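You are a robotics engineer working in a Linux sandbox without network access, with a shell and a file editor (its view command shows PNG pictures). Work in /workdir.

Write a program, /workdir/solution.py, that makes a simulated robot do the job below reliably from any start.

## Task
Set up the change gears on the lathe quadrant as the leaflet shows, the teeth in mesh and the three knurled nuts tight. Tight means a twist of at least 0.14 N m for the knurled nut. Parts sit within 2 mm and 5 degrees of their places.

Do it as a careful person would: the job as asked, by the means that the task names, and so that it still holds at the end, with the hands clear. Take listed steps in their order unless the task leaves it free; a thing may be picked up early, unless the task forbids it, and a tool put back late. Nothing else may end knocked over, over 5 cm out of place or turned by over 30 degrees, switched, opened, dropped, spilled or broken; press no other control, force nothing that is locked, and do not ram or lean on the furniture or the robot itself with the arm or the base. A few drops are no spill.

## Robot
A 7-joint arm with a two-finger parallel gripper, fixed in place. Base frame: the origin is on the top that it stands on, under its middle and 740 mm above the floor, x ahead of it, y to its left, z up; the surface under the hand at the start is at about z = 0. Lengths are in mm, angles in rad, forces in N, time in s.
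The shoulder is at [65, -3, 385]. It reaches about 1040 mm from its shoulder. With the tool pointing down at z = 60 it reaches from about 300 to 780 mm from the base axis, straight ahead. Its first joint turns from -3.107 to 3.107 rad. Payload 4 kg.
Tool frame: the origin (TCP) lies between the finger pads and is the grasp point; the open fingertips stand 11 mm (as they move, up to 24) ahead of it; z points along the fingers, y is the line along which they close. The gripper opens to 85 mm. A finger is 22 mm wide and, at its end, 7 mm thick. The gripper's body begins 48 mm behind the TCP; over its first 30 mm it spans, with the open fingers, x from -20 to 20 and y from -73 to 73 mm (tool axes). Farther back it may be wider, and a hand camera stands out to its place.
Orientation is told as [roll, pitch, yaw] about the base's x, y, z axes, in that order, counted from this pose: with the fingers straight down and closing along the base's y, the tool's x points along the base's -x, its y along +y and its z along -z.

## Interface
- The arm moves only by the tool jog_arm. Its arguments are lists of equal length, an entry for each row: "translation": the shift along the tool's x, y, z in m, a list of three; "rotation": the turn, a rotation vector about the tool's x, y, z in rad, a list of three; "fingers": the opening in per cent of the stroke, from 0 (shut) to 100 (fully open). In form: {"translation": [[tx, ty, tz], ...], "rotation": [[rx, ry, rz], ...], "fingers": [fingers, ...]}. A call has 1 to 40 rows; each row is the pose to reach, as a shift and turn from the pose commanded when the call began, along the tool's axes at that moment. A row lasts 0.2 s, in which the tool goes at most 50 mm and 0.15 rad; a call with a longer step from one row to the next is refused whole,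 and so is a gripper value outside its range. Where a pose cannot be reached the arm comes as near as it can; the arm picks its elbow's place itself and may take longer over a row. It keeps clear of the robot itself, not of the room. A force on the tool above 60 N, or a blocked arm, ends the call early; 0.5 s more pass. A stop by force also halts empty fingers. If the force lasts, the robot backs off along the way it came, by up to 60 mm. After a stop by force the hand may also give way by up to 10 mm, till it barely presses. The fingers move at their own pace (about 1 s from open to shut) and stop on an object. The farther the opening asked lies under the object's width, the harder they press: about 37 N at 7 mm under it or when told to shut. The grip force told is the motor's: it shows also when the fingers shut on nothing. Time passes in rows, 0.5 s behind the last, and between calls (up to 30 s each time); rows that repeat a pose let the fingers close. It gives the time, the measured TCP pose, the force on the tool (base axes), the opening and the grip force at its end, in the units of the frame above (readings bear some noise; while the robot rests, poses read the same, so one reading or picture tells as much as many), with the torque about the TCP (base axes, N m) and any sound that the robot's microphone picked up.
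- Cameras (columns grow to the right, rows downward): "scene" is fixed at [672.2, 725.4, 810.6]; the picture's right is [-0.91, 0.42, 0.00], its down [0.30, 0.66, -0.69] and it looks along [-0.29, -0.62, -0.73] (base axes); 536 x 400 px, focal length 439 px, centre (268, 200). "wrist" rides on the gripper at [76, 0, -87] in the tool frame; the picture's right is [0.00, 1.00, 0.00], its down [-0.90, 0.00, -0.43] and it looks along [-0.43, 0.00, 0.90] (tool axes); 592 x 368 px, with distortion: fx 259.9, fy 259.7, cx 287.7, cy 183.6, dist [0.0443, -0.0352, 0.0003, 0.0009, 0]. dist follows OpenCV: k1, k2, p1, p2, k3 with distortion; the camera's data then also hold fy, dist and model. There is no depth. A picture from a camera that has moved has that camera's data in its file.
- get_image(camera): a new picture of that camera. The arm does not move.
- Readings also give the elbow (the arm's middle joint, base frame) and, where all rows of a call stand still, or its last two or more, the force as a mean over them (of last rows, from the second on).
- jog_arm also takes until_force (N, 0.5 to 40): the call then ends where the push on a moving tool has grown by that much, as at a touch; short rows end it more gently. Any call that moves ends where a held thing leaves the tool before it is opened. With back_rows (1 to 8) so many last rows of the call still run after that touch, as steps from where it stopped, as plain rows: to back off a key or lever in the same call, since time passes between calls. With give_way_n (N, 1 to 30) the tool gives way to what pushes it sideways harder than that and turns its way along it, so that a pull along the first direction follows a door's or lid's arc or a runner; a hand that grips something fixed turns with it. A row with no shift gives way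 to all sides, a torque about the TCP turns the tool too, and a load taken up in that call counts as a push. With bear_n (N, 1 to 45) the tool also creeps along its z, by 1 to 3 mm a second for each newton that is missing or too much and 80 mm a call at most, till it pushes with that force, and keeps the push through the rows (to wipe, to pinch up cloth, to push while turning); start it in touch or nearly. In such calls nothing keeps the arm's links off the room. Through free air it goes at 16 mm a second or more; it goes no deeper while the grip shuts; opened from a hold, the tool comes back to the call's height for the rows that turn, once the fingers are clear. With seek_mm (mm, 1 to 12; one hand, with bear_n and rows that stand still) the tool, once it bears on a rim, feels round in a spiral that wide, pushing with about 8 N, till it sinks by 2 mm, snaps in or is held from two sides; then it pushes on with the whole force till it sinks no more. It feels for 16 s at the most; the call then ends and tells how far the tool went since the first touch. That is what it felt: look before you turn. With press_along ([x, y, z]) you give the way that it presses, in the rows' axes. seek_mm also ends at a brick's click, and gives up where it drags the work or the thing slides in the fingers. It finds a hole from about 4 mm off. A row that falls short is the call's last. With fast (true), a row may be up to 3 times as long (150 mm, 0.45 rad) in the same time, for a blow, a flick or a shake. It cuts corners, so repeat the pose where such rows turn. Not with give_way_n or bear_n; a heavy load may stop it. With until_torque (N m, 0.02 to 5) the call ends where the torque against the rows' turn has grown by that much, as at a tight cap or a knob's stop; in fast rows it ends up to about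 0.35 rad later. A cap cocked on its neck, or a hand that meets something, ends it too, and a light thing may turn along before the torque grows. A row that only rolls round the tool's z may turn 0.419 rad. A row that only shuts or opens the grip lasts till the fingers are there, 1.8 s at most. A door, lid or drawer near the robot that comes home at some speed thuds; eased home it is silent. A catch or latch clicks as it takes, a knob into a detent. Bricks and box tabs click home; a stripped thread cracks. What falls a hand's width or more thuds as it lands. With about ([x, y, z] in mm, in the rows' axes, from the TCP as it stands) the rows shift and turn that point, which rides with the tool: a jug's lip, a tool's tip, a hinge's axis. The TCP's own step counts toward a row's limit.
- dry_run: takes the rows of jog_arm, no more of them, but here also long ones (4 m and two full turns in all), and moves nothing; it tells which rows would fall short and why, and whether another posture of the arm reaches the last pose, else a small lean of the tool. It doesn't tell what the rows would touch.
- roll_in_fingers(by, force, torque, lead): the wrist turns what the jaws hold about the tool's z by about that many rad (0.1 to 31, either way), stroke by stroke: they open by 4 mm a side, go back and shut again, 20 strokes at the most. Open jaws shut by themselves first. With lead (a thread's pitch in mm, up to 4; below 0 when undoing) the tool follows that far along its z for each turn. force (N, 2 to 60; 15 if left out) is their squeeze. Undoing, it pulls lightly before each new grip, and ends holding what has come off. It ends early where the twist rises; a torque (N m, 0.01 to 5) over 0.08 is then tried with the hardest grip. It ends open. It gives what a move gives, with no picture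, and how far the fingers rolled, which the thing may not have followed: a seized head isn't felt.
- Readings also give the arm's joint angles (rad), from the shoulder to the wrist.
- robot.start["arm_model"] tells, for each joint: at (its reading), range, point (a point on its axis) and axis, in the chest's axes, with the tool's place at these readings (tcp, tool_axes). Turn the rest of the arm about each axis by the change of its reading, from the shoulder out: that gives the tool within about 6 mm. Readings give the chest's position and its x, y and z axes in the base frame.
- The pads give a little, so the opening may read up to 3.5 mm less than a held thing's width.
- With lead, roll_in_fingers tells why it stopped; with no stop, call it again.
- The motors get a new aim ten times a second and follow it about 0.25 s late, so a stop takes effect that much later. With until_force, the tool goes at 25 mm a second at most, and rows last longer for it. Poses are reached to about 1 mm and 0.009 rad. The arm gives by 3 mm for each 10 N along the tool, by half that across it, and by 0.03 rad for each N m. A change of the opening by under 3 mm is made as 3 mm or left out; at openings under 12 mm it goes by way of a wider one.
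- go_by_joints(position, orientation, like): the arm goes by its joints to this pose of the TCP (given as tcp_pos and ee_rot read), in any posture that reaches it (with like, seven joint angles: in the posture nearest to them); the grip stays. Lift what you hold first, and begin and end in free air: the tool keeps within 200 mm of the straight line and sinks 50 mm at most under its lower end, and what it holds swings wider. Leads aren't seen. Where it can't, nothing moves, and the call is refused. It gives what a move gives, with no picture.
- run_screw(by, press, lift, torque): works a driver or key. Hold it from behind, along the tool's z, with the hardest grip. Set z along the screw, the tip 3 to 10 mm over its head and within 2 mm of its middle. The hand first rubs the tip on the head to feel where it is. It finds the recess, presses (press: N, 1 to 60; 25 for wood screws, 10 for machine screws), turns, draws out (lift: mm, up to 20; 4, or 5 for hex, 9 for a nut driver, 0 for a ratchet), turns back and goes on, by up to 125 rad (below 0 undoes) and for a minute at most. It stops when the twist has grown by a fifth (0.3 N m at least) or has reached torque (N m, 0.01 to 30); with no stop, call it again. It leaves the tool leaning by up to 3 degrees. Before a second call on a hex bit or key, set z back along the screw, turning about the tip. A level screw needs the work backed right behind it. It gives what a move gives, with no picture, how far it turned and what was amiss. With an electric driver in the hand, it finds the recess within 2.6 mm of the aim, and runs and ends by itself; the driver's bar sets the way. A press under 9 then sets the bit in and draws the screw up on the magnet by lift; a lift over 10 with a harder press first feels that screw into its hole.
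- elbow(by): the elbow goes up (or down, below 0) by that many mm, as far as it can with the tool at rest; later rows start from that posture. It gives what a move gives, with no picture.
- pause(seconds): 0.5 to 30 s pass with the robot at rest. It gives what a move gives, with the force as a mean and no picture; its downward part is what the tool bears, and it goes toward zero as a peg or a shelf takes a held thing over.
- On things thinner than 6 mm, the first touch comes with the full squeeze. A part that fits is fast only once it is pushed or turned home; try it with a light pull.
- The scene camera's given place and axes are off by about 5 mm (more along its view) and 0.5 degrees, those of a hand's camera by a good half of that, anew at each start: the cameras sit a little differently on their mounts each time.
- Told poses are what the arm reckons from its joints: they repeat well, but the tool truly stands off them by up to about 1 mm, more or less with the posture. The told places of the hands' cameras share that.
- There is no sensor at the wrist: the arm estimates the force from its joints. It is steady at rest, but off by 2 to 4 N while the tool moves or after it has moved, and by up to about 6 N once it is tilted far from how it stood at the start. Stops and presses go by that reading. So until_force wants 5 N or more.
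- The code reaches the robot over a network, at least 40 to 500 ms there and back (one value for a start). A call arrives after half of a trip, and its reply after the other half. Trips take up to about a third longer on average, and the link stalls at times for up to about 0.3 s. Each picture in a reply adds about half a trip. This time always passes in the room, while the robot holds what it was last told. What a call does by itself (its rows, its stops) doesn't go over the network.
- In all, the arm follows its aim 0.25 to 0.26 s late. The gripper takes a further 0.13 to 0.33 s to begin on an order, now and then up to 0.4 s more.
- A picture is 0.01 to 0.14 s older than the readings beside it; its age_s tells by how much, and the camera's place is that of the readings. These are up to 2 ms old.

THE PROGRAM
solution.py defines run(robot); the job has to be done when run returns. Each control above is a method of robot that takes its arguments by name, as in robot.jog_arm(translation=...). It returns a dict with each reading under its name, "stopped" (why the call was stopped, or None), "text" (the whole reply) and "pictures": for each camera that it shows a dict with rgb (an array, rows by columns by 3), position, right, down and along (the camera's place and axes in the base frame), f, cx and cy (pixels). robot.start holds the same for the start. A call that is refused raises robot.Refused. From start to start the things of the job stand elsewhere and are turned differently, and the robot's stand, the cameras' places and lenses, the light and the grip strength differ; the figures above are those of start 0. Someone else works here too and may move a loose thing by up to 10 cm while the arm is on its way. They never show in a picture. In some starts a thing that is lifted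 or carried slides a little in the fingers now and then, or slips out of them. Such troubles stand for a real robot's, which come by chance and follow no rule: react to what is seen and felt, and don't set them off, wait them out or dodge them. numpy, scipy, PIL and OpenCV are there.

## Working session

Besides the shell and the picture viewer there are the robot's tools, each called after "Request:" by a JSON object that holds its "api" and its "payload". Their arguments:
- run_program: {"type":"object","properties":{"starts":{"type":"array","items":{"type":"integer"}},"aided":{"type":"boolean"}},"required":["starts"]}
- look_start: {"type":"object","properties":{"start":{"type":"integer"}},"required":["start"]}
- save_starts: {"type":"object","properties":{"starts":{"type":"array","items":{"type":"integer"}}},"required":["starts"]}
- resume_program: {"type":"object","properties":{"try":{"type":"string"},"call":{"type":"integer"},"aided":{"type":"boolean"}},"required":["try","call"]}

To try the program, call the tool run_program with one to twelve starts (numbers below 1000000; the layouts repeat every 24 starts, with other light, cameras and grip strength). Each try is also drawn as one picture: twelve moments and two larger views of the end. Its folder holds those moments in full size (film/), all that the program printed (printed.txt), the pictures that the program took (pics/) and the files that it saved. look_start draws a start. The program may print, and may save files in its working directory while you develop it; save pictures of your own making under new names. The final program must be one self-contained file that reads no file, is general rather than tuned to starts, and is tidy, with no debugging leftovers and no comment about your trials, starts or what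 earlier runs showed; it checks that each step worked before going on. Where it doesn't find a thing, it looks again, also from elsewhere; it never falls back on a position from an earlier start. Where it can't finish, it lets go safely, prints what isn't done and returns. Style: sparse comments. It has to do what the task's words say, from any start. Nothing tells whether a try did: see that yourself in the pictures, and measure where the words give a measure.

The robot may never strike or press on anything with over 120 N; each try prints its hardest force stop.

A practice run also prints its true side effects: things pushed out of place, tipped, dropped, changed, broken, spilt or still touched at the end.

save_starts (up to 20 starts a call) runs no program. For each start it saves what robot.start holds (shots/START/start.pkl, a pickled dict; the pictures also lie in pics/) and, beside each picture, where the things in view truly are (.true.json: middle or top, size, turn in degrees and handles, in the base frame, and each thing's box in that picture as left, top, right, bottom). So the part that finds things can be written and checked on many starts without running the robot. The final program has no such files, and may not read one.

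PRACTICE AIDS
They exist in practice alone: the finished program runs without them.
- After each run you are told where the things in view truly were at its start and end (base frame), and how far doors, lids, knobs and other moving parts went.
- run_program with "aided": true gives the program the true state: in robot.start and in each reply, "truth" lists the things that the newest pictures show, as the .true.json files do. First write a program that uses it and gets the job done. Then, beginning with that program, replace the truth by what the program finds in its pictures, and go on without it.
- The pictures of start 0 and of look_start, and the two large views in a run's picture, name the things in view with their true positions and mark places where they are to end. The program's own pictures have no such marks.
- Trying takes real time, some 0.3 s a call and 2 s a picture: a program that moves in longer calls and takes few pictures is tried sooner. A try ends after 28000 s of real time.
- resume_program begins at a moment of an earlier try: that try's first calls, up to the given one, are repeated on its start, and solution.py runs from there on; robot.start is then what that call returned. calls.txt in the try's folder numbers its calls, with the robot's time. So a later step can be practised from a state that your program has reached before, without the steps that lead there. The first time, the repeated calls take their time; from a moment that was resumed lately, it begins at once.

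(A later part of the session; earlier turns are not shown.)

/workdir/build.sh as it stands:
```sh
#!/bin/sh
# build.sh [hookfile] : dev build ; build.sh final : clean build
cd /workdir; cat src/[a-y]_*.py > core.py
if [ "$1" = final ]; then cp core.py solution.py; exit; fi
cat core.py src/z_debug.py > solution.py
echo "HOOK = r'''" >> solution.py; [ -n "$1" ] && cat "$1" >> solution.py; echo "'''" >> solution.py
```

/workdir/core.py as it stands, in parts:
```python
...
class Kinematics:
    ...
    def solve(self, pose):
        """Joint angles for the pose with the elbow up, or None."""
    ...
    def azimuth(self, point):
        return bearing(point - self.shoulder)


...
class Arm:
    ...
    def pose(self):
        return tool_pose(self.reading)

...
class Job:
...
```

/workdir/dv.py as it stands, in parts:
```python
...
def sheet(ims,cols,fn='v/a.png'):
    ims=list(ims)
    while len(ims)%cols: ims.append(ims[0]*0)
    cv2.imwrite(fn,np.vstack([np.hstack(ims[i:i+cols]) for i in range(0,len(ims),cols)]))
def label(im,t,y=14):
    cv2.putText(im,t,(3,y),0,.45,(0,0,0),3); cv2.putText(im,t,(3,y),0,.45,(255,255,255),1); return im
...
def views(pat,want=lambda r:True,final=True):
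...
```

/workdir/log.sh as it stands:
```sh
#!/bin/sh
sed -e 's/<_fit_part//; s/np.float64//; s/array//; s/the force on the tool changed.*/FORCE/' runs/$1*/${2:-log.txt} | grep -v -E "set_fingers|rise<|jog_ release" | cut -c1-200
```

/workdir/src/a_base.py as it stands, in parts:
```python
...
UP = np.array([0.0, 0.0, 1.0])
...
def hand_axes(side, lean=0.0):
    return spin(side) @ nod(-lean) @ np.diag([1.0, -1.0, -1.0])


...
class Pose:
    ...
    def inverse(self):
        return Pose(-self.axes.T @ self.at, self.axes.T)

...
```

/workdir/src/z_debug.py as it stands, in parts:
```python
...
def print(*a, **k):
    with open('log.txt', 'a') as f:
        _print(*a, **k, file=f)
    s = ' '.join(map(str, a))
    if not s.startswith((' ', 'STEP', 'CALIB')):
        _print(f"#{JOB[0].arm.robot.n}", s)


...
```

View /workdir/runs/013_start2/film.png

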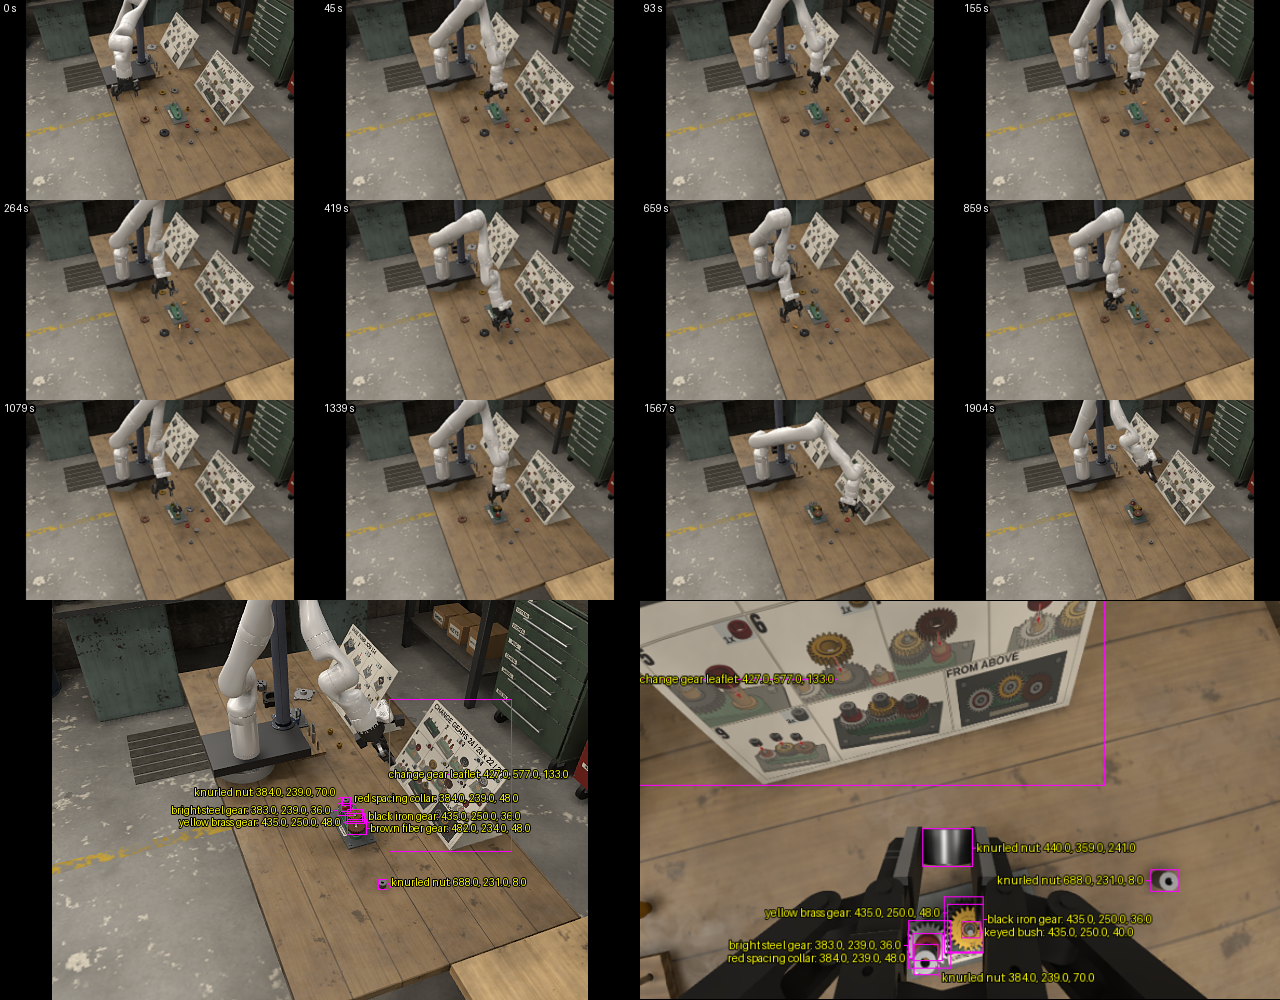

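```bash
cd /workdir && sh log.sh 013 | sed -n '/#107 /,/#122 /p;/#190 /,/#206 /p' | cut -c1-190; echo ......; sh log.sh 013 | sed -n '/#674 /,/#712 /p' | cut -c1-190; echo .....; sh log.sh 013 | tail -32 | cut -c1-190
```

```text
  #107 356s go_b go<travel<look_around [421.2 239.9 111.4] f[-0.5  2.4 -1.7] g84.8
  #109 362s go_b go<travel<look_around [378.8 298.2 118.6] f[-0.4  1.3 -0.8] g84.8
  #111 371s go_b go<travel<look_around [378.4 182.4 118.5] f[-1.1  3.3 -0.4] g84.8
   height_above_seat [-3.    0.33] 0.0s
   spot_stray [102.5 -20.   34. ] 0.1s
   locate keyed bush q[126.09 -25.32  13.42] tilt 101 fit 0.96 true d[0.71 0.62 1.42] tilt 102 0.3s
   on left keyed bush dz 0.0 yaw err 2.4 key-part 0.0
  #113 376s go_b go<travel<line_up [571.7 206.9 205.3] f[-0.5  1.6 -0.3] g84.8
  #114 378s go_b go<travel<line_up [572.2 206.9  75. ] f[ 1.7  2.7 -0.3] g84.8
  #115 380s jog_ take<pick [571.9 206.7  75.8] f[0.3 1.3 0.1] g44.5
  #116 382s jog_ take<pick [571.8 206.9  32.6] f[-0.5  1.4  0.2] g44.5
  #118 386s jog_ pick [571.8 206.6  66.6] f[-0.5  1.9 -1.3] g0.0 stopped in row 4: the held thing left the tool; the commanded pose is now the measured one
the keyed bush isn't in the fingers; trying again
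  #122 395s go_b go<look_at<recover [541.9 194.4 188.9] f[-0.3  1.3 -2.1] g85.3
  #190 555s go_b go<put_down [515.4 -13.9  73.1] f[1.4 1.5 0. ] g17.7
  #191 558s jog_ put_down [515.7 -13.9  31.1] f[1.1 0.  4.3] g17.7
  #195 564s go_b go<look_at<examine [516.1 -14.4 122.8] f[-0.7  2.3 -0.7] g85.3
  #196 568s go_b go<look_at<examine [496.7  -6.7  63.9] f[-0.5  1.8 -3.1] g85.3
   measure keyed bush [521.26 -11.26   0.  ] 66.3 0.56 0.33 (([ 1.26, -0.26]), (0.3))
  #198 572s go_b go<travel<line_up [521.4 -11.4 128.3] f[-1.8  2.   0.1] g85.3
  #199 574s go_b go<travel<line_up [520.7 -11.7  77.5] f[ 0.4  0.9 -0.7] g85.3
   measure keyed bush [520.65 -11.33   0.  ] 65.3 0.74 0.74 (([ 0.65, -0.33]), (-0.7))
  #201 575s jog_ take<pick [520.8 -11.4  78.3] f[-0.8  1.6  0. ] g34.1
  #202 578s jog_ take<pick [520.5 -11.5  36.4] f[ 0.2  2.1 -0.6] g34.1
  #204 581s jog_ pick [521.  -11.5  78.1] f[ 0.3  0.5 -2.8] g0.0 stopped in row 5: the held thing left the tool; the commanded pose is now the measured one
the keyed bush isn't in the fingers; trying again
  #208 591s go_b go<look_at<recover [489.7 -10.  188.7] f[-0.5  1.2 -2.9] g85.3
  #210 594s go_b go<travel<look_around [421.3 240.6 111.3] f[ 1.4  0.2 -0.7] g85.3
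  #212 600s go_b go<travel<look_around [378.1 298.4 118.5] f[ 0.9  0.7 -1. ] g85.3
  #214 608s go_b go<travel<look_around [378.4 182.  119. ] f[ 0.1  2.2 -1.2] g85.3
   height_above_seat [-2.    0.29] 0.0s
   spot_stray [ 97.5 -60.   74. ] 0.1s
   locate keyed bush q[ 97.75 -60.26  75.28] tilt 69 fit 0.00 true d[ 98.4  -70.34  35.28] tilt 0 0.4s
   on left keyed bush dz 0.0 yaw err 2.4 key-part 0.0
   on middle keyed bush dz 0.0 yaw err 0.3 key-part 0.0
  #216 612s go_b go<look_at<examine [484.9 -12.7  63.8] f[-1.7  0.9  0.3] g85.3
   measure keyed bush [515.96 -14.89   0.  ] 69.3 0.57 0.37 (([ 0.96, -0.89]), (0.3))
  #218 616s go_b go<travel<line_up [516.2 -15.2 128.1] f[-1.7  0.2 -2.1] g85.3
  #219 618s go_b go<travel<line_up [515.6 -15.   77.5] f[ 0.3  1.2 -0.7] g85.3
   measure keyed bush [515.51 -14.62   0.  ] 68.1 0.75 0.76 (([ 0.51, -0.62]), (-0.9))
  #221 619s jog_ take<pick [515.9 -14.9  78. ] f[-0.7  2.  -0.8] g34.1
  #222 622s jog_ take<pick [515.6 -14.6  36.2] f[-0.1  0.6  1.2] g34.1
  #224 625s jog_ pick [515.4 -14.7  78.2] f[ 0.   1.6 -2.1] g17.9
  #225 630s go_b go<travel<_insert [493.5 192.1 130.2] f[-0.2  0.1 -2.7] g17.9
   DROP at [ 57.37 -47.63  93.87]
the keyed bush isn't in the fingers (test); trying again
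  #230 638s go_b go<look_at<recover [463.9 179.  188.7] f[ 1.4  3.2 -0.3] g85.3
  #232 642s go_b go<travel<look_around [421.2 239.6 111. ] f[-0.7  2.2  0.6] g85.3
  #234 648s go_b go<travel<look_around [378.7 297.4 118.9] f[-1.2  1.3 -0.6] g85.3
  #236 656s go_b go<travel<look_around [379.  182.2 118.7] f[-1.4  3.7 -2.6] g85.3
   height_above_seat [-1.   0.3] 0.0s
   spot_stray [ 97.5 -60.   74. ] 0.1s
   locate keyed bush q[ 97.75 -60.26  75.28] tilt 69 fit 0.00 true d[ 22.4  102.66  63.28] tilt 102 0.3s
   on left keyed bush dz 0.0 yaw err 2.5 key-part 0.0
   on middle keyed bush dz 0.0 yaw err -0.1 key-part 0.0
  #238 660s go_b go<look_at<examine [480.9  72.5  64. ] f[-0.2  1.3  0.2] g85.3
   measure keyed bush [510.4  74.2   0. ] 37.0 0.36 0.14 (([-0.6, -2.8]), (-114.0))
  #240 661s go_b go<look_at<examine [554.9  80.7  64.1] f[0.2 1.5 0. ] g85.3
  #242 663s go_b go<look_at<examine [468.1 142.4  64. ] f[-1.5  2.2  0.1] g85.3
   locate keyed bush q[  76.56 -163.55   11.68] tilt 102 fit 0.85 true d[ 1.28 -0.65 -0.32] tilt 102 0.3s
  #244 667s go_b go<travel<line_up [467.7 142.5 194.1] f[-0.9  1.1 -2.4] g85.3
  #245 673s go_b go<travel<line_up [522.1  86.5 118.7] f[-1.2  2.2 -0.5] g85.3
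  #246 674s go_b go<travel<line_up [522.3  85.7  68.9] f[ 0.  -1.3 -1.4] g85.3
  #247 676s jog_ take<pick [522.5  86.2  68.9] f[ 0.5  1.9 -2.2] g44.5
  #248 678s jog_ take<pick [521.8  86.5  26.9] f[1.9 0.5 0.3] g44.5
  #250 683s jog_ pick [522.2  86.7  69.2] f[ 1.2  0.7 -3.1] g17.7
  #251 687s go_b go<put_down [ 667.7 -144.3  158.3] f[-0.6  2.8 -2.8] g17.7
   REFUSED go_by_joints it found no way there; nothing moved
  #253 692s go_b go<put_down [ 583.  -147.   127.4] f[ 0.6  3.4 -0.2] g17.2
  #254 695s go_b go<put_down [487.6 -54.6 197.4] f[-0.6  0.2 -0.6] g17.2
  #255 697s go_b go<put_down [448.2 -49.8  66.5] f[ 0.7  1.3 -0.3] g17.2
  #256 702s jog_ put_down [505.7 -19.8  28.8] f[-0.1  0.6  0.5] g17.2 stopped in row 22: FORCE
  #260 709s go_b go<look_at<examine [481.2 -58.4 120.5] f[-0.6  1.6  0.9] g85.3
  #261 713s go_b go<look_at<examine [490.  -10.1  63.7] f[-1.2  2.8 -1. ] g85.3
   measure keyed bush [524.48  -9.98   0.  ] 73.1 0.59 0.37 (([0.48, 0.02]), (0.1))
  #263 718s go_b go<travel<line_up [524.7  -9.6 128.2] f[-1.9  1.7 -0.8] g85.3
  #264 719s go_b go<travel<line_up [524.1  -9.6  77.5] f[0.3 2.6 0.1] g85.3
   measure keyed bush [524.45 -10.16   0.  ] 72.2 0.75 0.75 (([ 0.45, -0.16]), (-0.8))
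  #266 720s jog_ take<pick [524.5 -10.   78.1] f[-0.7  0.2 -0.6] g33.5
  #267 723s jog_ take<pick [524.5  -9.9  36.1] f[-0.5  3.2  0.6] g33.5
  #269 726s jog_ pick [524.3 -10.2  78.4] f[ 0.8  1.8 -2.8] g17.9
  #270 732s go_b go<travel<insert [483.3 234.5 116.3] f[ 0.5  1.3 -1.8] g17.9
   fit_in_hand [ 0.19  0.22 -0.04] [-0.    0.07 -0.45] 0.1s
  #272 733s jog_ bring<insert<_insert [482.3 234.9 106.9] f[-0.2  1.5  1.2] g17.9
  #273 737s jog_ bring<slide_down<insert<_insert [483.1 234.9  62. ] f[-1.5  0.6  6.6] g17.9
  #274 738s jog_ bring<insert<_insert [483.  234.9  62.1] f[-0.4  1.8  2.2] g17.9
  #278 744s go_b go<travel<look_around [421.3 240.  111.2] f[ 1.6  1.2 -0.6] g84.8
  #280 751s go_b go<travel<look_around [378.1 297.9 118.6] f[-0.6  1.1 -2. ] g84.8
  #282 759s go_b go<travel<look_around [378.8 181.9 118.9] f[-0.8  3.7 -0.3] g84.8
   height_above_seat [0.   0.61] 0.0s
   on left keyed bush dz 0.0 yaw err 2.6 key-part 0.0
   on middle keyed bush dz 0.0 yaw err -0.4 key-part 0.0
   on right keyed bush dz 0.0 yaw err 0.6 key-part 0.0
STEP ('black iron gear', 'middle', 30.0) 576
  #284 762s go_b go<look_at<examine [535.5 102.6  63.8] f[ 0.1  2.6 -1.1] g84.8
   measure black iron gear [567.95 111.97   0.  ] -47.4 0.46 0.8 (([ 0.95, -0.03]), (-0.4))
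  #286 766s go_b go<travel<line_up [568.3 111.9 112.6] f[-0.5  2.3 -0.8] g84.8
  #287 768s go_b go<travel<line_up [567.7 112.3  61.7] f[-0.2 -0.4  0.9] g84.8
   measure black iron gear [567.77 111.21   0.  ] -47.4 0.55 0.89 (([ 0.77, -0.79]), (-0.4))
  #289 769s jog_ take<pick [567.5 111.4  62.2] f[0.8 2.  0.6] g75.9
  #290 771s jog_ take<pick [567.5 111.2  20. ] f[-0.2  1.   0.2] g75.9
  #292 775s jog_ pick [567.6 111.   62.5] f[ 1.1  2.5 -3.2] g59.5
  #293 779s go_b go<travel<_insert [453.4 248.  153.4] f[-0.7 -0.1 -1.7] g59.5
  #294 780s go_b go<travel<_insert [454.1 247.8 103.1] f[-1.3  1.8 -2.6] g59.5
   DROP at [18.22  8.28 82.38]
the black iron gear isn't in the fingers (test); trying again
  #299 788s go_b go<look_at<recover [427.1 230.6 189.6] f[-0.1  2.1 -1. ] g85.3
  #301 791s go_b go<travel<look_around [421.3 240.5 111. ] f[-1.4  0.7 -0.2] g85.3
  #303 797s go_b go<travel<look_around [379.  297.9 118.6] f[ 1.5 -0.1  0.8] g85.3
  #305 806s go_b go<travel<look_around [378.8 181.6 119.2] f[-1.3  1.2  0. ] g85.3
   height_above_seat [26.    0.09] 0.1s
   spot_stray [112.5 -55.   74. ] 0.1s
   locate black iron gear q[112.2  -57.44  72.08] tilt 71 fit 0.00 true d[ 140.85 -265.51   66.08] tilt 180 0.2s
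   on left keyed bush dz 0.0 yaw err 2.6 key-part 0.0
   on middle keyed bush dz 0.0 yaw err 0.3 key-part 0.0
   on right keyed bush dz 0.0 yaw err -0.8 key-part 0.0
  #307 809s go_b go<look_at<examine [388.9 418.6  64.2] f[-0.5  1.8  0. ] g85.3
   measure black iron gear [407.86 448.57   0.  ] -56.0 0.43 0.74 (([0.86, 0.57]), (-0.0))
  #309 815s go_b go<travel<line_up [407.8 447.8 114.3] f[-0.5  1.9 -1.3] g85.3
  #310 816s go_b go<travel<line_up [408.2 447.8  63.8] f[-0.6 -1.2  1.1] g85.3
   measure black iron gear [407.54 447.32   0.  ] -56.0 0.57 0.95 (([ 0.54, -0.68]), (-0.0))
  #312 817s jog_ take<pick [407.4 446.6  64.4] f[0.  2.7 0.6] g75.9
  #313 820s jog_ take<pick [407.5 447.   22.6] f[0.1 1.9 0.1] g75.9
  #315 824s jog_ pick [407.8 446.3  64.5] f[-2.6  1.2 -0.7] g59.5
  #316 829s go_b go<put_down [336.3 120.3 195.2] f[-1.8  3.1 -3.6] g59.5
  #317 831s go_b go<put_down [335.5 120.3  64. ] f[-0.6  1.1 -1.7] g59.5
  #318 834s jog_ put_down [337.3 120.5  27.2] f[-1.8  1.9 -2.2] g59.5 stopped in row 12: FORCE
  #322 846s go_b go<look_at<examine [354.4  71.1 112.1] f[-1.1  0.7  0. ] g84.8
   measure black iron gear [335.   119.15   0.  ] 30.2 0.44 0.84 (([1.  , 0.15]), (0.2))
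  #324 855s go_b go<travel<line_up [335.3 118.6  62.8] f[-1.6  0.3 -0.3] g84.8
   measure black iron gear [335.84 119.54   0.  ] 30.1 0.58 0.8 (([1.84, 0.54]), (0.1))
  #326 856s jog_ take<pick [335.3 119.6  62.7] f[-2.2 -0.3  0.6] g75.9
  #327 859s jog_ take<pick [335.7 119.7  20.4] f[-1.3 -1.4 -0.8] g75.9
  #329 863s jog_ pick [335.7 119.6  62.3] f[ 1.   0.6 -2.6] g59.5
  #330 864s go_b go<travel<insert [335.6 119.4 112.6] f[-1.2  1.6 -2.3] g59.5
  #331 867s go_b go<travel<insert [435.4 249.3 100.4] f[-1.7  0.1 -1.9] g59.5
   fit_in_hand [-0.2   0.15  0.01] [-0.    0.   -0.01] 0.1s
  #333 869s jog_ bring<insert<_insert [435.6 250.3  91.8] f[ 1.3  0.6 -0.7] g59.5
  #334 872s jog_ bring<slide_down<insert<_insert [436.2 250.3  50.6] f[ 0.1 -1.7  1.5] g59.5
  #335 873s jog_ bring<insert<_insert [436.2 250.3  50.6] f[ 0.  -1.5  0. ] g59.5
  #339 879s go_b go<travel<look_around [421.7 239.9 111.7] f[0.2 1.5 1.5] g85.3
  #341 885s go_b go<travel<look_around [378.2 297.4 118.8] f[1.1 1.7 0.2] g85.3
  #343 894s go_b go<travel<look_around [378.3 181.8 119.2] f[-0.5  3.3 -0.4] g85.3
   height_above_seat [-1.    0.48] 0.1s
   on left keyed bush dz 0.0 yaw err 2.4 key-part 0.0
   on right keyed bush dz 0.0 yaw err -1.5 key-part 0.0
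   on middle black iron gear dz 0.0 yaw err 0.7 key-part -1.6
STEP ('bright steel gear', 'left', 30.0) 665
  #345 900s go_b go<look_at<examine [259.5 319.1 114.1] f[2.  1.6 1.2] g85.3
  #346 903s go_b go<look_at<examine [237.5 284.8  64. ] f[-1.5  3.5  0.1] g85.3
   measure bright steel gear [231.17 317.98   0.  ] -159.4 0.72 1.44 (([0.17, 0.98]), (-0.4))
  #348 909s go_b go<travel<line_up [231.  318.3 114.4] f[-1.7  1.8 -0.8] g85.3
  #349 910s go_b go<travel<line_up [231.3 318.4  63.8] f[ 0.1  2.1 -0.5] g85.3
   measure bright steel gear [230.35 317.7    0.  ] -159.4 0.72 1.36 (([-0.65,  0.7 ]), (-0.4))
  #351 912s jog_ take<pick [230.1 317.7  64. ] f[-0.2  0.   1. ] g68.1
  #352 915s jog_ take<pick [230.  317.5  22.3] f[-1.3  0.4  2.1] g68.1
  #354 918s jog_ pick [230.3 318.1  64.1] f[-0.8  1.4 -1.4] g51.5
  #355 926s go_b go<travel<_insert [447.9 287.  105.8] f[ 0.2  1.4 -3.8] g51.5
   DROP at [12.08 46.84 83.65]
the bright steel gear isn't in the fingers (test); trying again
  #360 935s go_b go<look_at<recover [421.8 268.3 188.6] f[-1.6  2.5 -1. ] g85.3
  #362 938s go_b go<travel<look_around [421.3 239.7 110.7] f[-0.2  1.8  1.8] g85.3
  #364 944s go_b go<travel<look_around [378.6 297.9 119.2] f[ 0.1  1.  -2.2] g85.3
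  #366 952s go_b go<travel<look_around [379.  181.9 118.8] f[-0.9  2.3  0.3] g85.3
   height_above_seat [17.    0.12] 0.1s
   spot_stray [12.5 72.5 42. ] 0.1s
   locate bright steel gear q[14.04 97.92 10.56] tilt 11 fit 0.88 true d[ 0.59 -0.22  4.56] tilt 180 0.2s
   on left keyed bush dz 0.0 yaw err 2.4 key-part 0.0
   on right keyed bush dz 0.0 yaw err -1.5 key-part 0.0
   on middle black iron gear dz 0.0 yaw err -1.3 key-part -1.6
the bright steel gear can't be reached; trying again
  #368 965s go_b go<travel<look_around [421.4 239.7 110.8] f[-1.6  3.6  0.6] g85.3
  #370 972s go_b go<travel<look_around [378.3 298.1 118.6] f[ 0.6  1.8 -0.3] g85.3
  #372 980s go_b go<travel<look_around [378.7 181.6 119.2] f[0.7 1.3 0.2] g85.3
   height_above_seat [16.    0.12] 0.0s
   spot_stray [12.5 72.5 42. ] 0.1s
   locate bright steel gear q[13.18 96.08 14.  ] tilt 19 fit 0.84 true d[-0.27 -2.06  8.  ] tilt 180 0.2s
   on left keyed bush dz 0.0 yaw err 2.4 key-part 0.0
   on right keyed bush dz 0.0 yaw err -1.5 key-part 0.0
   on middle black iron gear dz 0.0 yaw err -1.3 key-part -1.6
the bright steel gear can't be reached; trying again
  #374 993s go_b go<travel<look_around [421.8 239.7 111.2] f[-1.2  1.2  0.8] g85.3
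  #376 999s go_b go<travel<look_around [378.4 298.  118.7] f[0.1 0.4 0.2] g85.3
  #378 1007s go_b go<travel<look_around [378.3 182.3 119.2] f[-1.8  1.1  0.7] g85.3
   height_above_seat [16.    0.12] 0.0s
   spot_stray [12.5 72.5 38. ] 0.1s
   locate bright steel gear q[13.14 96.65 12.24] tilt 15 fit 0.87 true d[-0.31 -1.49  6.24] tilt 180 0.2s
   on left keyed bush dz 0.0 yaw err 2.4 key-part 0.0
   on right keyed bush dz 0.0 yaw err -1.5 key-part 0.0
   on middle black iron gear dz 0.0 yaw err -1.3 key-part -1.6
the bright steel gear can't be reached; trying again
  #380 1020s go_b go<travel<look_around [421.7 239.6 111. ] f[-1.5  1.  -1.2] g85.3
  #382 1027s go_b go<travel<look_around [377.9 297.4 118.7] f[ 1.7  2.2 -0.9] g85.3
  #384 1035s go_b go<travel<look_around [378.8 181.6 118.5] f[-2.1  3.8 -1.6] g85.3
   height_above_seat [16.    0.12] 0.0s
   spot_stray [12.5 72.5 38. ] 0.1s
   locate bright steel gear q[14.6  96.31 13.48] tilt 18 fit 0.87 true d[ 1.15 -1.83  7.48] tilt 180 0.2s
   on left keyed bush dz 0.0 yaw err 2.4 key-part 0.0
   on right keyed bush dz 0.0 yaw err -1.5 key-part 0.0
   on middle black iron gear dz 0.0 yaw err -1.3 key-part -1.6
  #386 1041s go_b go<travel<line_up [452.1 335.7 124.2] f[0.  1.5 0.1] g85.3
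  #387 1042s go_b go<travel<line_up [452.2 335.4  74.1] f[-1.9  2.   0.5] g85.3
  #388 1044s jog_ take<pick [451.4 336.3  74.8] f[-1.5  1.9  2.4] g68.1
  #389 1046s jog_ take<pick [451.9 336.1  32.1] f[-1.   0.7  0.7] g68.1
  #392 1053s jog_ take<pick [452.1 336.   74.9] f[-0.4 -0.4  0.3] g68.1
the fingers didn't get the bright steel gear; trying again
  #396 1062s go_b go<look_at<recover [428.1 315.6 188.9] f[-0.7  2.   0.8] g84.8
  #398 1065s go_b go<travel<look_around [421.5 239.6 110.8] f[0.5 2.4 1. ] g84.8
< truncated lines 209-383 >
..._ take<pick [430.6 120.3  62.9] f[-1.6  1.2 -1.5] g74.4
  #589 1514s jog_ take<pick [431.4 120.5  20.7] f[0.2 1.9 2.9] g74.4
  #591 1518s jog_ pick [430.8 120.1  62.8] f[-3.1  0.9 -0.9] g58.0
  #592 1528s go_b go<travel<insert [482.6 235.1 150.6] f[-0.9 -0.2  0. ] g58.0
  #593 1529s go_b go<travel<insert [482.9 234.3 100.5] f[-0.4  1.6  0.6] g58.0
   fit_in_hand [0.71 0.13 0.05] [0.   0.02 0.13] 0.1s
  #595 1531s jog_ bring<insert<_insert [482.  235.3  91.6] f[-1.8  0.   1.8] g58.0
  #596 1534s jog_ bring<slide_down<insert<_insert [482.4 235.5  62.9] f[-3.9 -1.1  7.3] g58.0
  #597 1534s jog_ bring<insert<_insert [482.3 235.5  62.9] f[-1.9 -0.3  2.8] g58.0
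  #601 1541s go_b go<travel<look_around [421.3 239.9 110.8] f[ 0.1  2.8 -1.1] g85.3
  #603 1547s go_b go<travel<look_around [379.  298.3 119.1] f[-0.3  1.7  1.5] g85.3
  #605 1555s go_b go<travel<look_around [379.1 181.8 118.8] f[-2.2  1.4  3.3] g85.3
   height_above_seat [-2.    0.55] 0.0s
   on left bright steel gear dz 0.0 yaw err -0.5 key-part 0.9
   on middle yellow brass gear dz 0.0 yaw err -0.5 key-part 0.0
   on right brown fiber gear dz 0.0 yaw err -0.3 key-part 0.0
STEP ('red spacing collar', 'left', 42.0) 1141
  #607 1558s go_b go<look_at<examine [534.9 380.3 113.7] f[-2.4  2.7 -0.7] g85.3
  #608 1559s go_b go<look_at<examine [535.  380.3  63.9] f[-1.  -1.2  2.8] g85.3
   measure red spacing collar [561.2  401.61   0.  ] -44.4 0.62 0.63 (([ 0.2 , -0.39]), (0.6))
  #610 1565s go_b go<travel<line_up [560.9 401.2 116.8] f[-1.7  2.3 -0.5] g85.3
  #611 1566s go_b go<travel<line_up [561.3 401.5  66.4] f[-1.9  3.2  1. ] g85.3
   measure red spacing collar [561.12 401.14   0.  ] -45.2 0.61 0.65 (([ 0.12, -0.86]), (-0.2))
  #613 1567s jog_ take<pick [561.2 401.3  66.8] f[-0.4  0.8  0.6] g46.3
  #614 1570s jog_ take<pick [560.9 400.9  25.1] f[-1.8  0.5  0.3] g46.3
  #616 1573s jog_ pick [560.9 400.7  67.2] f[-2.   3.   1.9] g29.1
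  #617 1578s go_b go<travel<_insert [511.1 213.8 109.3] f[-1.2  0.7  2. ] g29.1
   DROP at [ 75.31 -25.8   83.49]
the red spacing collar isn't in the fingers (test); trying again
  #622 1586s go_b go<look_at<recover [482.9 200.3 188.8] f[-1.4  1.9  1. ] g84.8
  #624 1590s go_b go<travel<look_around [420.9 240.2 110.7] f[-0.7  0.5 -0.8] g84.8
  #626 1596s go_b go<travel<look_around [379.  297.1 119. ] f[-1.   0.1  0.2] g84.8
  #628 1604s go_b go<travel<look_around [378.9 181.6 118.7] f[-1.4  2.7  1.1] g84.8
   height_above_seat [-1.    0.29] 0.0s
   spot_stray [100. -60.  74.] 0.1s
   locate red spacing collar q[100.21 -61.07  74.72] tilt 62 fit 0.00 true d[-41.14  -7.15  68.72] tilt 0 0.2s
   on left bright steel gear dz 0.0 yaw err -0.0 key-part -0.5
   on middle yellow brass gear dz 0.0 yaw err -0.5 key-part 0.0
   on right brown fiber gear dz 0.0 yaw err 0.2 key-part -0.4
  #630 1612s go_b go<look_at<examine [562.5 159.  114.4] f[-0.2  0.8  1.4] g84.8
  #631 1613s go_b go<look_at<examine [562.7 159.8  64. ] f[-0.5  1.3  0.6] g84.8
   measure red spacing collar [577.86 186.25   0.  ] 178.6 0.61 0.69 (([0.86, 0.25]), (-0.4))
  #633 1618s go_b go<travel<line_up [577.6 186.4 117.1] f[-3.6  1.6  1.1] g84.8
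  #634 1619s go_b go<travel<line_up [577.8 186.   66.7] f[-2.   1.1  1.3] g84.8
   measure red spacing collar [577.31 186.35   0.  ] -179.1 0.65 0.67 (([0.31, 0.35]), (1.9))
  #636 1620s jog_ take<pick [577.8 186.2  67. ] f[-0.9  1.5  1.2] g45.5
  #637 1623s jog_ take<pick [577.4 186.4  25.1] f[-0.4  0.4  0.3] g45.5
  #639 1626s jog_ pick [577.4 186.3  67.4] f[-1.7  0.   0.8] g29.6
  #640 1637s go_b go<travel<insert [384.6 239.3 155.7] f[-1.   1.4  1.4] g29.6
  #641 1638s go_b go<travel<insert [384.6 238.7 105.4] f[-1.8  0.4  1. ] g29.6
   fit_in_hand [-0.07  0.35  0.01] [-0.   -0.01  1.24] 0.1s
  #643 1640s jog_ bring<insert<_insert [384.5 239.1  96.8] f[-2.1  2.8  0.8] g29.6
  #644 1642s jog_ bring<slide_down<insert<_insert [384.5 239.3  67.3] f[-1.3  0.4  8.3] g29.6
  #645 1643s jog_ bring<insert<_insert [384.5 239.3  67.3] f[-0.7  1.   3.4] g29.6
  #649 1649s go_b go<travel<look_around [421.  239.9 110.5] f[-1.5  0.3  1.6] g85.3
  #651 1656s go_b go<travel<look_around [379.  298.  118.5] f[ 0.5 -0.1  0. ] g85.3
  #653 1664s go_b go<travel<look_around [378.9 181.8 118.6] f[-0.8  3.7  1.1] g85.3
   height_above_seat [-1.    0.57] 0.0s
   on middle yellow brass gear dz 0.0 yaw err -0.5 key-part 0.0
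   on right brown fiber gear dz 0.0 yaw err 0.2 key-part -0.4
   on left red spacing collar dz 0.0 yaw err 0.5 key-part 0.0
STEP ('knurled nut', 'left', 55.0) 1220
  #655 1667s go_b go<look_at<examine [450.8 389.8 114.1] f[-1.4 -0.5  2.3] g85.3
  #656 1668s go_b go<look_at<examine [450.6 389.7  63.8] f[-2.1  0.5  2.4] g85.3
   measure knurled nut [475.74 410.78   0.  ] 0.0 0.71 1.0 (([0.74, 0.78]), (13.0))
  #658 1672s go_b go<travel<line_up [475.9 410.7  69.3] f[-0.4  1.8 -0.3] g85.3
   measure knurled nut [475.49 410.7    0.  ] 0.1 0.67 1.0 (([0.49, 0.7 ]), (13.1))
  #660 1675s jog_ take<pick [475.4 411.1  69.3] f[-0.9  0.8 -0.7] g38.7
  #661 1677s jog_ take<pick [475.6 410.6  26.6] f[-0.6  0.5  1.4] g38.7
  #663 1681s jog_ pick [475.3 410.7  69.3] f[-1.5  1.9 -1.3] g23.9
  #664 1683s go_b go<travel<_insert [506.5 246.1 120.8] f[-0.8  0.8 -1.8] g23.9
   DROP at [70.52  6.43 94.05]
the knurled nut isn't in the fingers (test); trying again
  #669 1692s go_b go<look_at<recover [478.7 231.5 189.4] f[-0.3  0.4  2.4] g85.3
  #671 1695s go_b go<travel<look_around [421.3 240.2 110.9] f[-0.4 -1.1  1.5] g85.3
  #673 1702s go_b go<travel<look_around [377.7 297.8 119.1] f[ 0.8  1.3 -0.5] g85.3
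  #675 1710s go_b go<travel<look_around [379.  182.2 119.1] f[-3.1  1.8  1. ] g85.3
   height_above_seat [9.   0.18] 0.0s
   spot_stray [ 97.5 -57.5  74. ] 0.1s
   locate knurled nut q[ 97.75 -57.76  75.28] tilt 69 fit 0.00 true d[-69.6  -80.84  67.28] tilt 0 0.2s
   on middle yellow brass gear dz 0.0 yaw err -0.5 key-part 0.0
   on right brown fiber gear dz 0.0 yaw err -0.3 key-part 0.0
   on left red spacing collar dz 0.0 yaw err 0.5 key-part 0.0
  #677 1713s go_b go<look_at<examine [576.1 251.5  63.8] f[-2.9  1.5  0.4] g85.3
   measure knurled nut [603.63 263.6    0.  ] 0.1 0.68 1.0 (([0.63, 0.6 ]), (23.1))
  #679 1717s go_b go<travel<line_up [603.5 263.3  68.4] f[-0.9  1.4  0.6] g85.3
   measure knurled nut [603.37 263.45   0.  ] 0.1 0.66 1.0 (([0.37, 0.45]), (23.1))
  #681 1719s jog_ take<pick [602.8 263.3  68.9] f[-1.4  0.6  0.4] g39.3
  #682 1721s jog_ take<pick [602.9 263.3  37.7] f[-1.2  0.4  1. ] g39.3 stopped in row 9: FORCE
  #683 1723s jog_ take<pick [603.4 263.7  69.5] f[-1.1  0.5  0.5] g39.3
the fingers didn't get the knurled nut; trying again
  #687 1731s go_b go<look_at<recover [574.7 249.1 189.2] f[-2.1 -0.3 -0.8] g85.3
  #689 1734s go_b go<travel<look_around [421.4 240.2 111.2] f[-0.9  0.   0.8] g85.3
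  #691 1741s go_b go<travel<look_around [378.2 297.8 118.8] f[-1.   1.   0.1] g85.3
  #693 1749s go_b go<travel<look_around [378.7 181.9 119.3] f[-0.6  1.3  0.1] g85.3
   height_above_seat [4.   0.19] 0.0s
   spot_stray [ 97.5 -57.5  74. ] 0.1s
   locate knurled nut q[ 97.75 -57.76  75.28] tilt 69 fit 0.00 true d[-69.6  -80.84  67.28] tilt 0 0.2s
   on middle yellow brass gear dz 0.0 yaw err -0.5 key-part 0.0
   on right brown fiber gear dz 0.0 yaw err -0.3 key-part 0.0
   on left red spacing collar dz 0.0 yaw err 0.5 key-part 0.0
  #695 1752s go_b go<look_at<examine [574.9 249.5  63.3] f[-0.4  0.7  1.9] g85.3
   measure knurled nut [603.39 263.71   0.  ] 0.1 0.68 1.0 (([0.39, 0.71]), (23.1))
  #697 1756s go_b go<travel<line_up [603.6 264.3  68.7] f[-3.5 -0.1  0.2] g85.3
   measure knurled nut [603.47 263.6    0.  ] 0.1 0.67 1.0 (([0.47, 0.6 ]), (23.1))
  #699 1758s jog_ take<pick [603.2 263.4  68.8] f[-0.8  0.6  0.9] g39.3
  #700 1760s jog_ take<pick [603.5 264.   37.5] f[-1.6 -0.9 -0.6] g39.3 stopped in row 9: FORCE
  #701 1762s jog_ take<pick [603.4 263.4  69.2] f[-0.6  1.5 -0.7] g39.3
the fingers didn't get the knurled nut; trying again
  #705 1770s go_b go<look_at<recover [574.5 249.8 189.3] f[-0.5  1.  -0.2] g85.3
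  #707 1773s go_b go<travel<look_around [421.2 240.1 110.9] f[-2.3  1.3 -0.4] g85.3
  #709 1780s go_b go<travel<look_around [378.5 297.2 118.8] f[-1.2 -0.4 -0.3] g85.3
  #711 1788s go_b go<travel<look_around [378.9 181.4 118.7] f[-0.6  1.2 -0.8] g85.3
   height_above_seat [7.   0.19] 0.0s
   spot_stray [ 97.5 -57.5  74. ] 0.1s
   locate knurled nut q[ 97.75 -57.76  75.28] tilt 69 fit 0.00 true d[-69.6  -80.84  67.28] tilt 0 0.2s
   on middle yellow brass gear dz 0.0 yaw err -0.5 key-part 0.0
   on right brown fiber gear dz 0.0 yaw err -0.3 key-part 0.0
   on left red spacing collar dz 0.0 yaw err 0.5 key-part 0.0
  #713 1791s go_b go<look_at<examine [575.2 249.4  63.8] f[-1.2  0.6 -0.2] g85.3
   measure knurled nut [603.56 263.59   0.  ] 0.1 0.69 1.0 (([0.56, 0.59]), (23.1))
  #715 1795s go_b go<travel<line_up [603.4 264.   68.6] f[-2.2  2.1  0.3] g85.3
   measure knurled nut [603.55 263.62   0.  ] 0.1 0.66 1.0 (([0.55, 0.62]), (23.1))
  #717 1797s jog_ take<pick [603.4 263.3  68.6] f[-2.2  0.5  0.6] g38.7
  #718 1799s jog_ take<pick [603.4 263.6  26.9] f[-1.7  0.1  0.5] g38.7
  #720 1803s jog_ pick [603.5 263.9  69.2] f[-1.4  1.1 -1.4] g23.9
  #721 1805s go_b go<travel<insert [384.5 238.6 157.2] f[-2.7  0.3 -0.6] g23.9
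  #722 1807s go_b go<travel<insert [383.9 238.4 106.7] f[-0.2 -0.5 -0.2] g23.9
   fit_in_hand [-0.38  0.15 -0.01] [ 0.   -0.05  0.  ] 0.1s
  #724 1808s jog_ bring<insert<_insert [384.4 238.9  98. ] f[-1.4  1.4 -0.2] g23.9
  #725 1810s jog_ bring<slide_down<insert<_insert [384.4 239.2  88.8] f[-1.3 -1.8  6.6] g23.9
  #729 1817s go_b go<travel<look_around [421.7 240.1 111.1] f[-1.7  1.2  0.9] g85.3
  #731 1824s go_b go<travel<look_around [379.1 297.4 118.6] f[-1.5  0.8  0.7] g85.3
  #733 1832s go_b go<travel<look_around [378.4 181.8 119. ] f[-0.9  1.6  0. ] g85.3
   height_above_seat [7.   0.62] 0.0s
   on middle yellow brass gear dz 0.0 yaw err -0.5 key-part 0.0
   on right brown fiber gear dz 0.0 yaw err -0.3 key-part 0.0
   on left knurled nut dz 7.0 yaw err -13.0 key-part 0.5
STEP ('knurled nut', 'middle', 55.0) 1333
  #735 1835s go_b go<look_at<examine [593.9 286.  113.7] f[-0.8  1.  -0.7] g85.3
  #736 1836s go_b go<look_at<examine [593.9 286.6  64.1] f[-1.   2.3  0.3] g85.3
   measure knurled nut [621.62 300.09   0.  ] 0.1 0.68 1.0 (([0.62, 0.09]), (78.1))
  #738 1840s go_b go<travel<line_up [621.1 300.   68.5] f[-1.   0.4  0.5] g85.3
   measure knurled nut [621.61 300.04   0.  ] 0.1 0.67 1.0 (([0.61, 0.04]), (78.1))
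  #740 1842s jog_ take<pick [621.3 299.9  68.9] f[-0.4  0.8 -0.9] g39.3
  #741 1844s jog_ take<pick [621.4 300.1  27.3] f[-0.8  1.2  0.5] g39.3
  #743 1848s jog_ pick [621.4 299.8  69.3] f[-0.3  1.3 -1.6] g23.7
  #744 1850s go_b go<travel<_insert [479.  270.5 115.6] f[-1.2 -0.2 -0.3] g23.7
   DROP at [43.47 30.79 87.84]
the knurled nut isn't in the fingers (test); trying again
  #749 1858s go_b go<look_at<recover [452.6 253.2 189.4] f[-0.6  1.1 -0.4] g85.3
  #751 1862s go_b go<travel<look_around [421.2 240.1 110.8] f[1.1 0.6 2.1] g85.3
  #753 1868s go_b go<travel<look_around [378.8 298.  118.7] f[-1.3 -1.7 -0.5] g85.3
  #755 1876s go_b go<travel<look_around [378.7 181.5 119.2] f[-0.4  2.5  0.9] g85.3
   height_above_seat [0.   0.19] 0.0s
   spot_stray [ 97.5 -57.5  74. ] 0.1s
   locate knurled nut q[ 98.32 -55.42  73.74] tilt 57 fit 0.00 true d[149.97 -54.49   3.74] tilt 0 0.2s
   on middle yellow brass gear dz 0.0 yaw err -0.5 key-part 0.0
   on right brown fiber gear dz 0.0 yaw err 0.6 key-part -0.8
  #757 1879s go_b go<look_at<examine [417.4 341.2 114. ] f[-2.4 -0.1  1.4] g85.3
  #758 1880s go_b go<look_at<examine [417.3 340.9  63.4] f[-1.5  0.6  2. ] g85.3
   measure knurled nut [442.65 362.01   0.  ] -0.0 0.21 1.0 (([3.65, 3.01]), (13.0))
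  #760 1882s go_b go<look_at<examine [471.6 389.7  63.5] f[-2.3  0.5  0.1] g85.3
  #762 1884s go_b go<look_at<examine [365.  392.5  64.4] f[-0.3  1.   0.8] g85.3
   locate knurled nut q[  3.98 119.1   12.53] tilt 82 fit 0.84 true d[ 0.51 -0.04  1.53] tilt 90 0.2s
  #764 1890s go_b go<travel<line_up [436.8 349.   72.5] f[-2.6  1.6  2. ] g85.3
  #765 1892s jog_ take<pick [436.6 349.   72.4] f[-0.3  1.7  1.5] g40.0
  #766 1894s jog_ take<pick [437.2 348.9  30. ] f[-1.6 -0.3  2.3] g40.0
  #768 1898s jog_ pick [437.4 349.   72.6] f[ 0.5 -0.5  0.4] g23.9
  #769 1900s go_b go<put_down [437.1 348.7 122.3] f[ 0.  -0.3 -0.6] g23.9
   REFUSED go_by_joints it found no way there; nothing moved
   REFUSED go_by_joints it found no way there; nothing moved
   REFUSED go_by_joints it found no way there; nothing moved
......
.....
   measure knurled nut [621.62 300.09   0.  ] 0.1 0.68 1.0 (([0.62, 0.09]), (78.1))
  #738 1840s go_b go<travel<line_up [621.1 300.   68.5] f[-1.   0.4  0.5] g85.3
   measure knurled nut [621.61 300.04   0.  ] 0.1 0.67 1.0 (([0.61, 0.04]), (78.1))
  #740 1842s jog_ take<pick [621.3 299.9  68.9] f[-0.4  0.8 -0.9] g39.3
  #741 1844s jog_ take<pick [621.4 300.1  27.3] f[-0.8  1.2  0.5] g39.3
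  #743 1848s jog_ pick [621.4 299.8  69.3] f[-0.3  1.3 -1.6] g23.7
  #744 1850s go_b go<travel<_insert [479.  270.5 115.6] f[-1.2 -0.2 -0.3] g23.7
   DROP at [43.47 30.79 87.84]
the knurled nut isn't in the fingers (test); trying again
  #749 1858s go_b go<look_at<recover [452.6 253.2 189.4] f[-0.6  1.1 -0.4] g85.3
  #751 1862s go_b go<travel<look_around [421.2 240.1 110.8] f[1.1 0.6 2.1] g85.3
  #753 1868s go_b go<travel<look_around [378.8 298.  118.7] f[-1.3 -1.7 -0.5] g85.3
  #755 1876s go_b go<travel<look_around [378.7 181.5 119.2] f[-0.4  2.5  0.9] g85.3
   height_above_seat [0.   0.19] 0.0s
   spot_stray [ 97.5 -57.5  74. ] 0.1s
   locate knurled nut q[ 98.32 -55.42  73.74] tilt 57 fit 0.00 true d[149.97 -54.49   3.74] tilt 0 0.2s
   on middle yellow brass gear dz 0.0 yaw err -0.5 key-part 0.0
   on right brown fiber gear dz 0.0 yaw err 0.6 key-part -0.8
  #757 1879s go_b go<look_at<examine [417.4 341.2 114. ] f[-2.4 -0.1  1.4] g85.3
  #758 1880s go_b go<look_at<examine [417.3 340.9  63.4] f[-1.5  0.6  2. ] g85.3
   measure knurled nut [442.65 362.01   0.  ] -0.0 0.21 1.0 (([3.65, 3.01]), (13.0))
  #760 1882s go_b go<look_at<examine [471.6 389.7  63.5] f[-2.3  0.5  0.1] g85.3
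  #762 1884s go_b go<look_at<examine [365.  392.5  64.4] f[-0.3  1.   0.8] g85.3
   locate knurled nut q[  3.98 119.1   12.53] tilt 82 fit 0.84 true d[ 0.51 -0.04  1.53] tilt 90 0.2s
  #764 1890s go_b go<travel<line_up [436.8 349.   72.5] f[-2.6  1.6  2. ] g85.3
  #765 1892s jog_ take<pick [436.6 349.   72.4] f[-0.3  1.7  1.5] g40.0
  #766 1894s jog_ take<pick [437.2 348.9  30. ] f[-1.6 -0.3  2.3] g40.0
  #768 1898s jog_ pick [437.4 349.   72.6] f[ 0.5 -0.5  0.4] g23.9
  #769 1900s go_b go<put_down [437.1 348.7 122.3] f[ 0.  -0.3 -0.6] g23.9
   REFUSED go_by_joints it found no way there; nothing moved
   REFUSED go_by_joints it found no way there; nothing moved
   REFUSED go_by_joints it found no way there; nothing moved
```

```bash
cd /workdir && grep -E "#682 |#700 " runs/013*/log.txt | cut -c1-330; cat > t15.py <<'E'
from dv import *
ims=[]
for v in views('013',lambda r:r['n'] in (680,716,553,554,547,549)):
    ims.append(label(np.uint8(v.rgb[:,:,::-1]).copy(),str(v.r['n'])+v.r['who']))
    if v.r['n']==680: print([(t['name'],t['centre']) for t in v.truth])
sheet(ims,2)
E
python3 t15.py
```

```text
  #682 1721s jog_ take<pick<_fit_part [602.9 263.3  37.7] f[-1.2  0.4  1. ] g39.3 stopped in row 9: the force on the tool changed by as much as was asked; the commanded pose now lies on the ro
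  #700 1760s jog_ take<pick<_fit_part [603.5 264.   37.5] f[-1.6 -0.9 -0.6] g39.3 stopped in row 9: the force on the tool changed by as much as was asked; the commanded pose now lies on the ro
[('keyed bush', [435.0, 250.0, 40.0]), ('keyed bush', [482.0, 235.0, 40.0]), ('keyed bush', [384.0, 239.0, 40.0]), ('bright steel gear', [383.0, 239.0, 36.0]), ('black iron gear', [435.0, 250.0, 36.0]), ('yellow brass gear', [435.0, 250.0, 48.0]), ('brown fiber gear', [482.0, 235.0, 48.0]), ('red spacing collar', [482.0, 235.0, 36.0]), ('red spacing collar', [384.0, 239.0, 48.0]), ('knurled nut', [619.0, 299.0, 8.0]), ('knurled nut', [603.0, 263.0, 8.0]), ('knurled nut', [688.0, 231.0, 8.0]), ('change gear leaflet', [427.0, 577.0, 133.0])]
```

View /workdir/v/a.png

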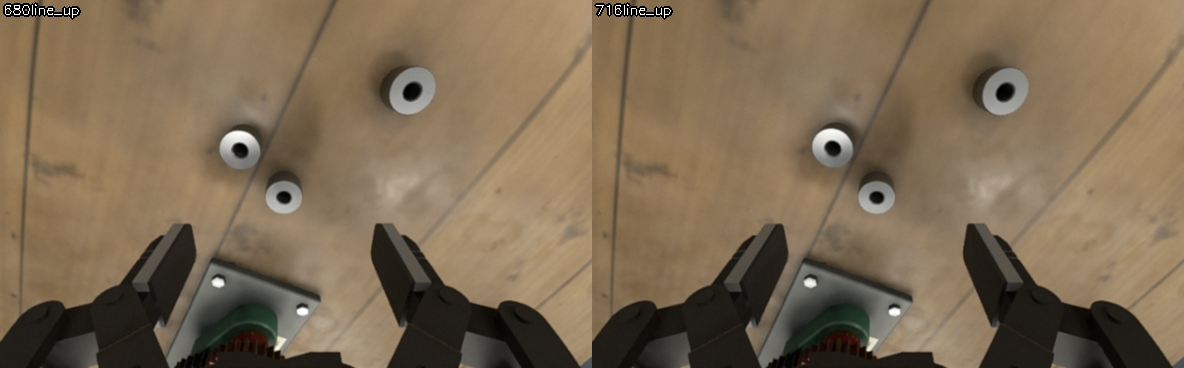

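```bash
cd /workdir && cat > h_tmp.py <<'E'
def _r(self):
    a=self.arm; rb=a.robot.robot
    print(a.pose.at,a.pose.axes,a.reading['joint angles'], a.gap)
    a.opening=0
    for spot in ([430,100,0],[520,-10,0],[330,120,0]):
      spot=np.array(spot,float)
      for lean in (0.75,0.95,1.1,-0.6,-0.8):
        for turn in (0,1.2,-1.2):
            g=Pose(spot+75*UP,hand_axes(a.kinematics.azimuth(spot)+turn,lean))
            q=a.kinematics.solve(g)
            if q is None: print(spot,lean,turn,'none'); continue
            w=a.aim.inverse()@g
            r=rb.dry_run(translation=[list(w.at/1000)],rotation=[list(Rotation.from_matrix(w.axes).as_rotvec())],fingers=[0])
            print(spot,lean,turn,q,r['text'][:200].replace('\n',' | '))
Job.run=_r
E
sh build.sh h_tmp.py; grep -n "^76[89]\|^77[0-6]" runs/013*/calls.txt | cut -c1-400; tail -12 runs/013*/calls.txt | cut -c1-400
```

```text
768:768 1898.4 s jog_arm
769:769 1900.3 s go_by_joints
770:770 1901.8 s jog_arm
771:771 1903.3 s jog_arm
772:772 1904.4 s jog_arm
761 1882.3 s get_image
762 1884.1 s go_by_joints
763 1884.1 s get_image
764 1889.5 s go_by_joints
765 1891.6 s jog_arm
766 1894.2 s jog_arm
767 1896.0 s jog_arm
768 1898.4 s jog_arm
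769 1900.3 s go_by_joints
770 1901.8 s jog_arm
771 1903.3 s jog_arm
772 1904.4 s jog_arm
```

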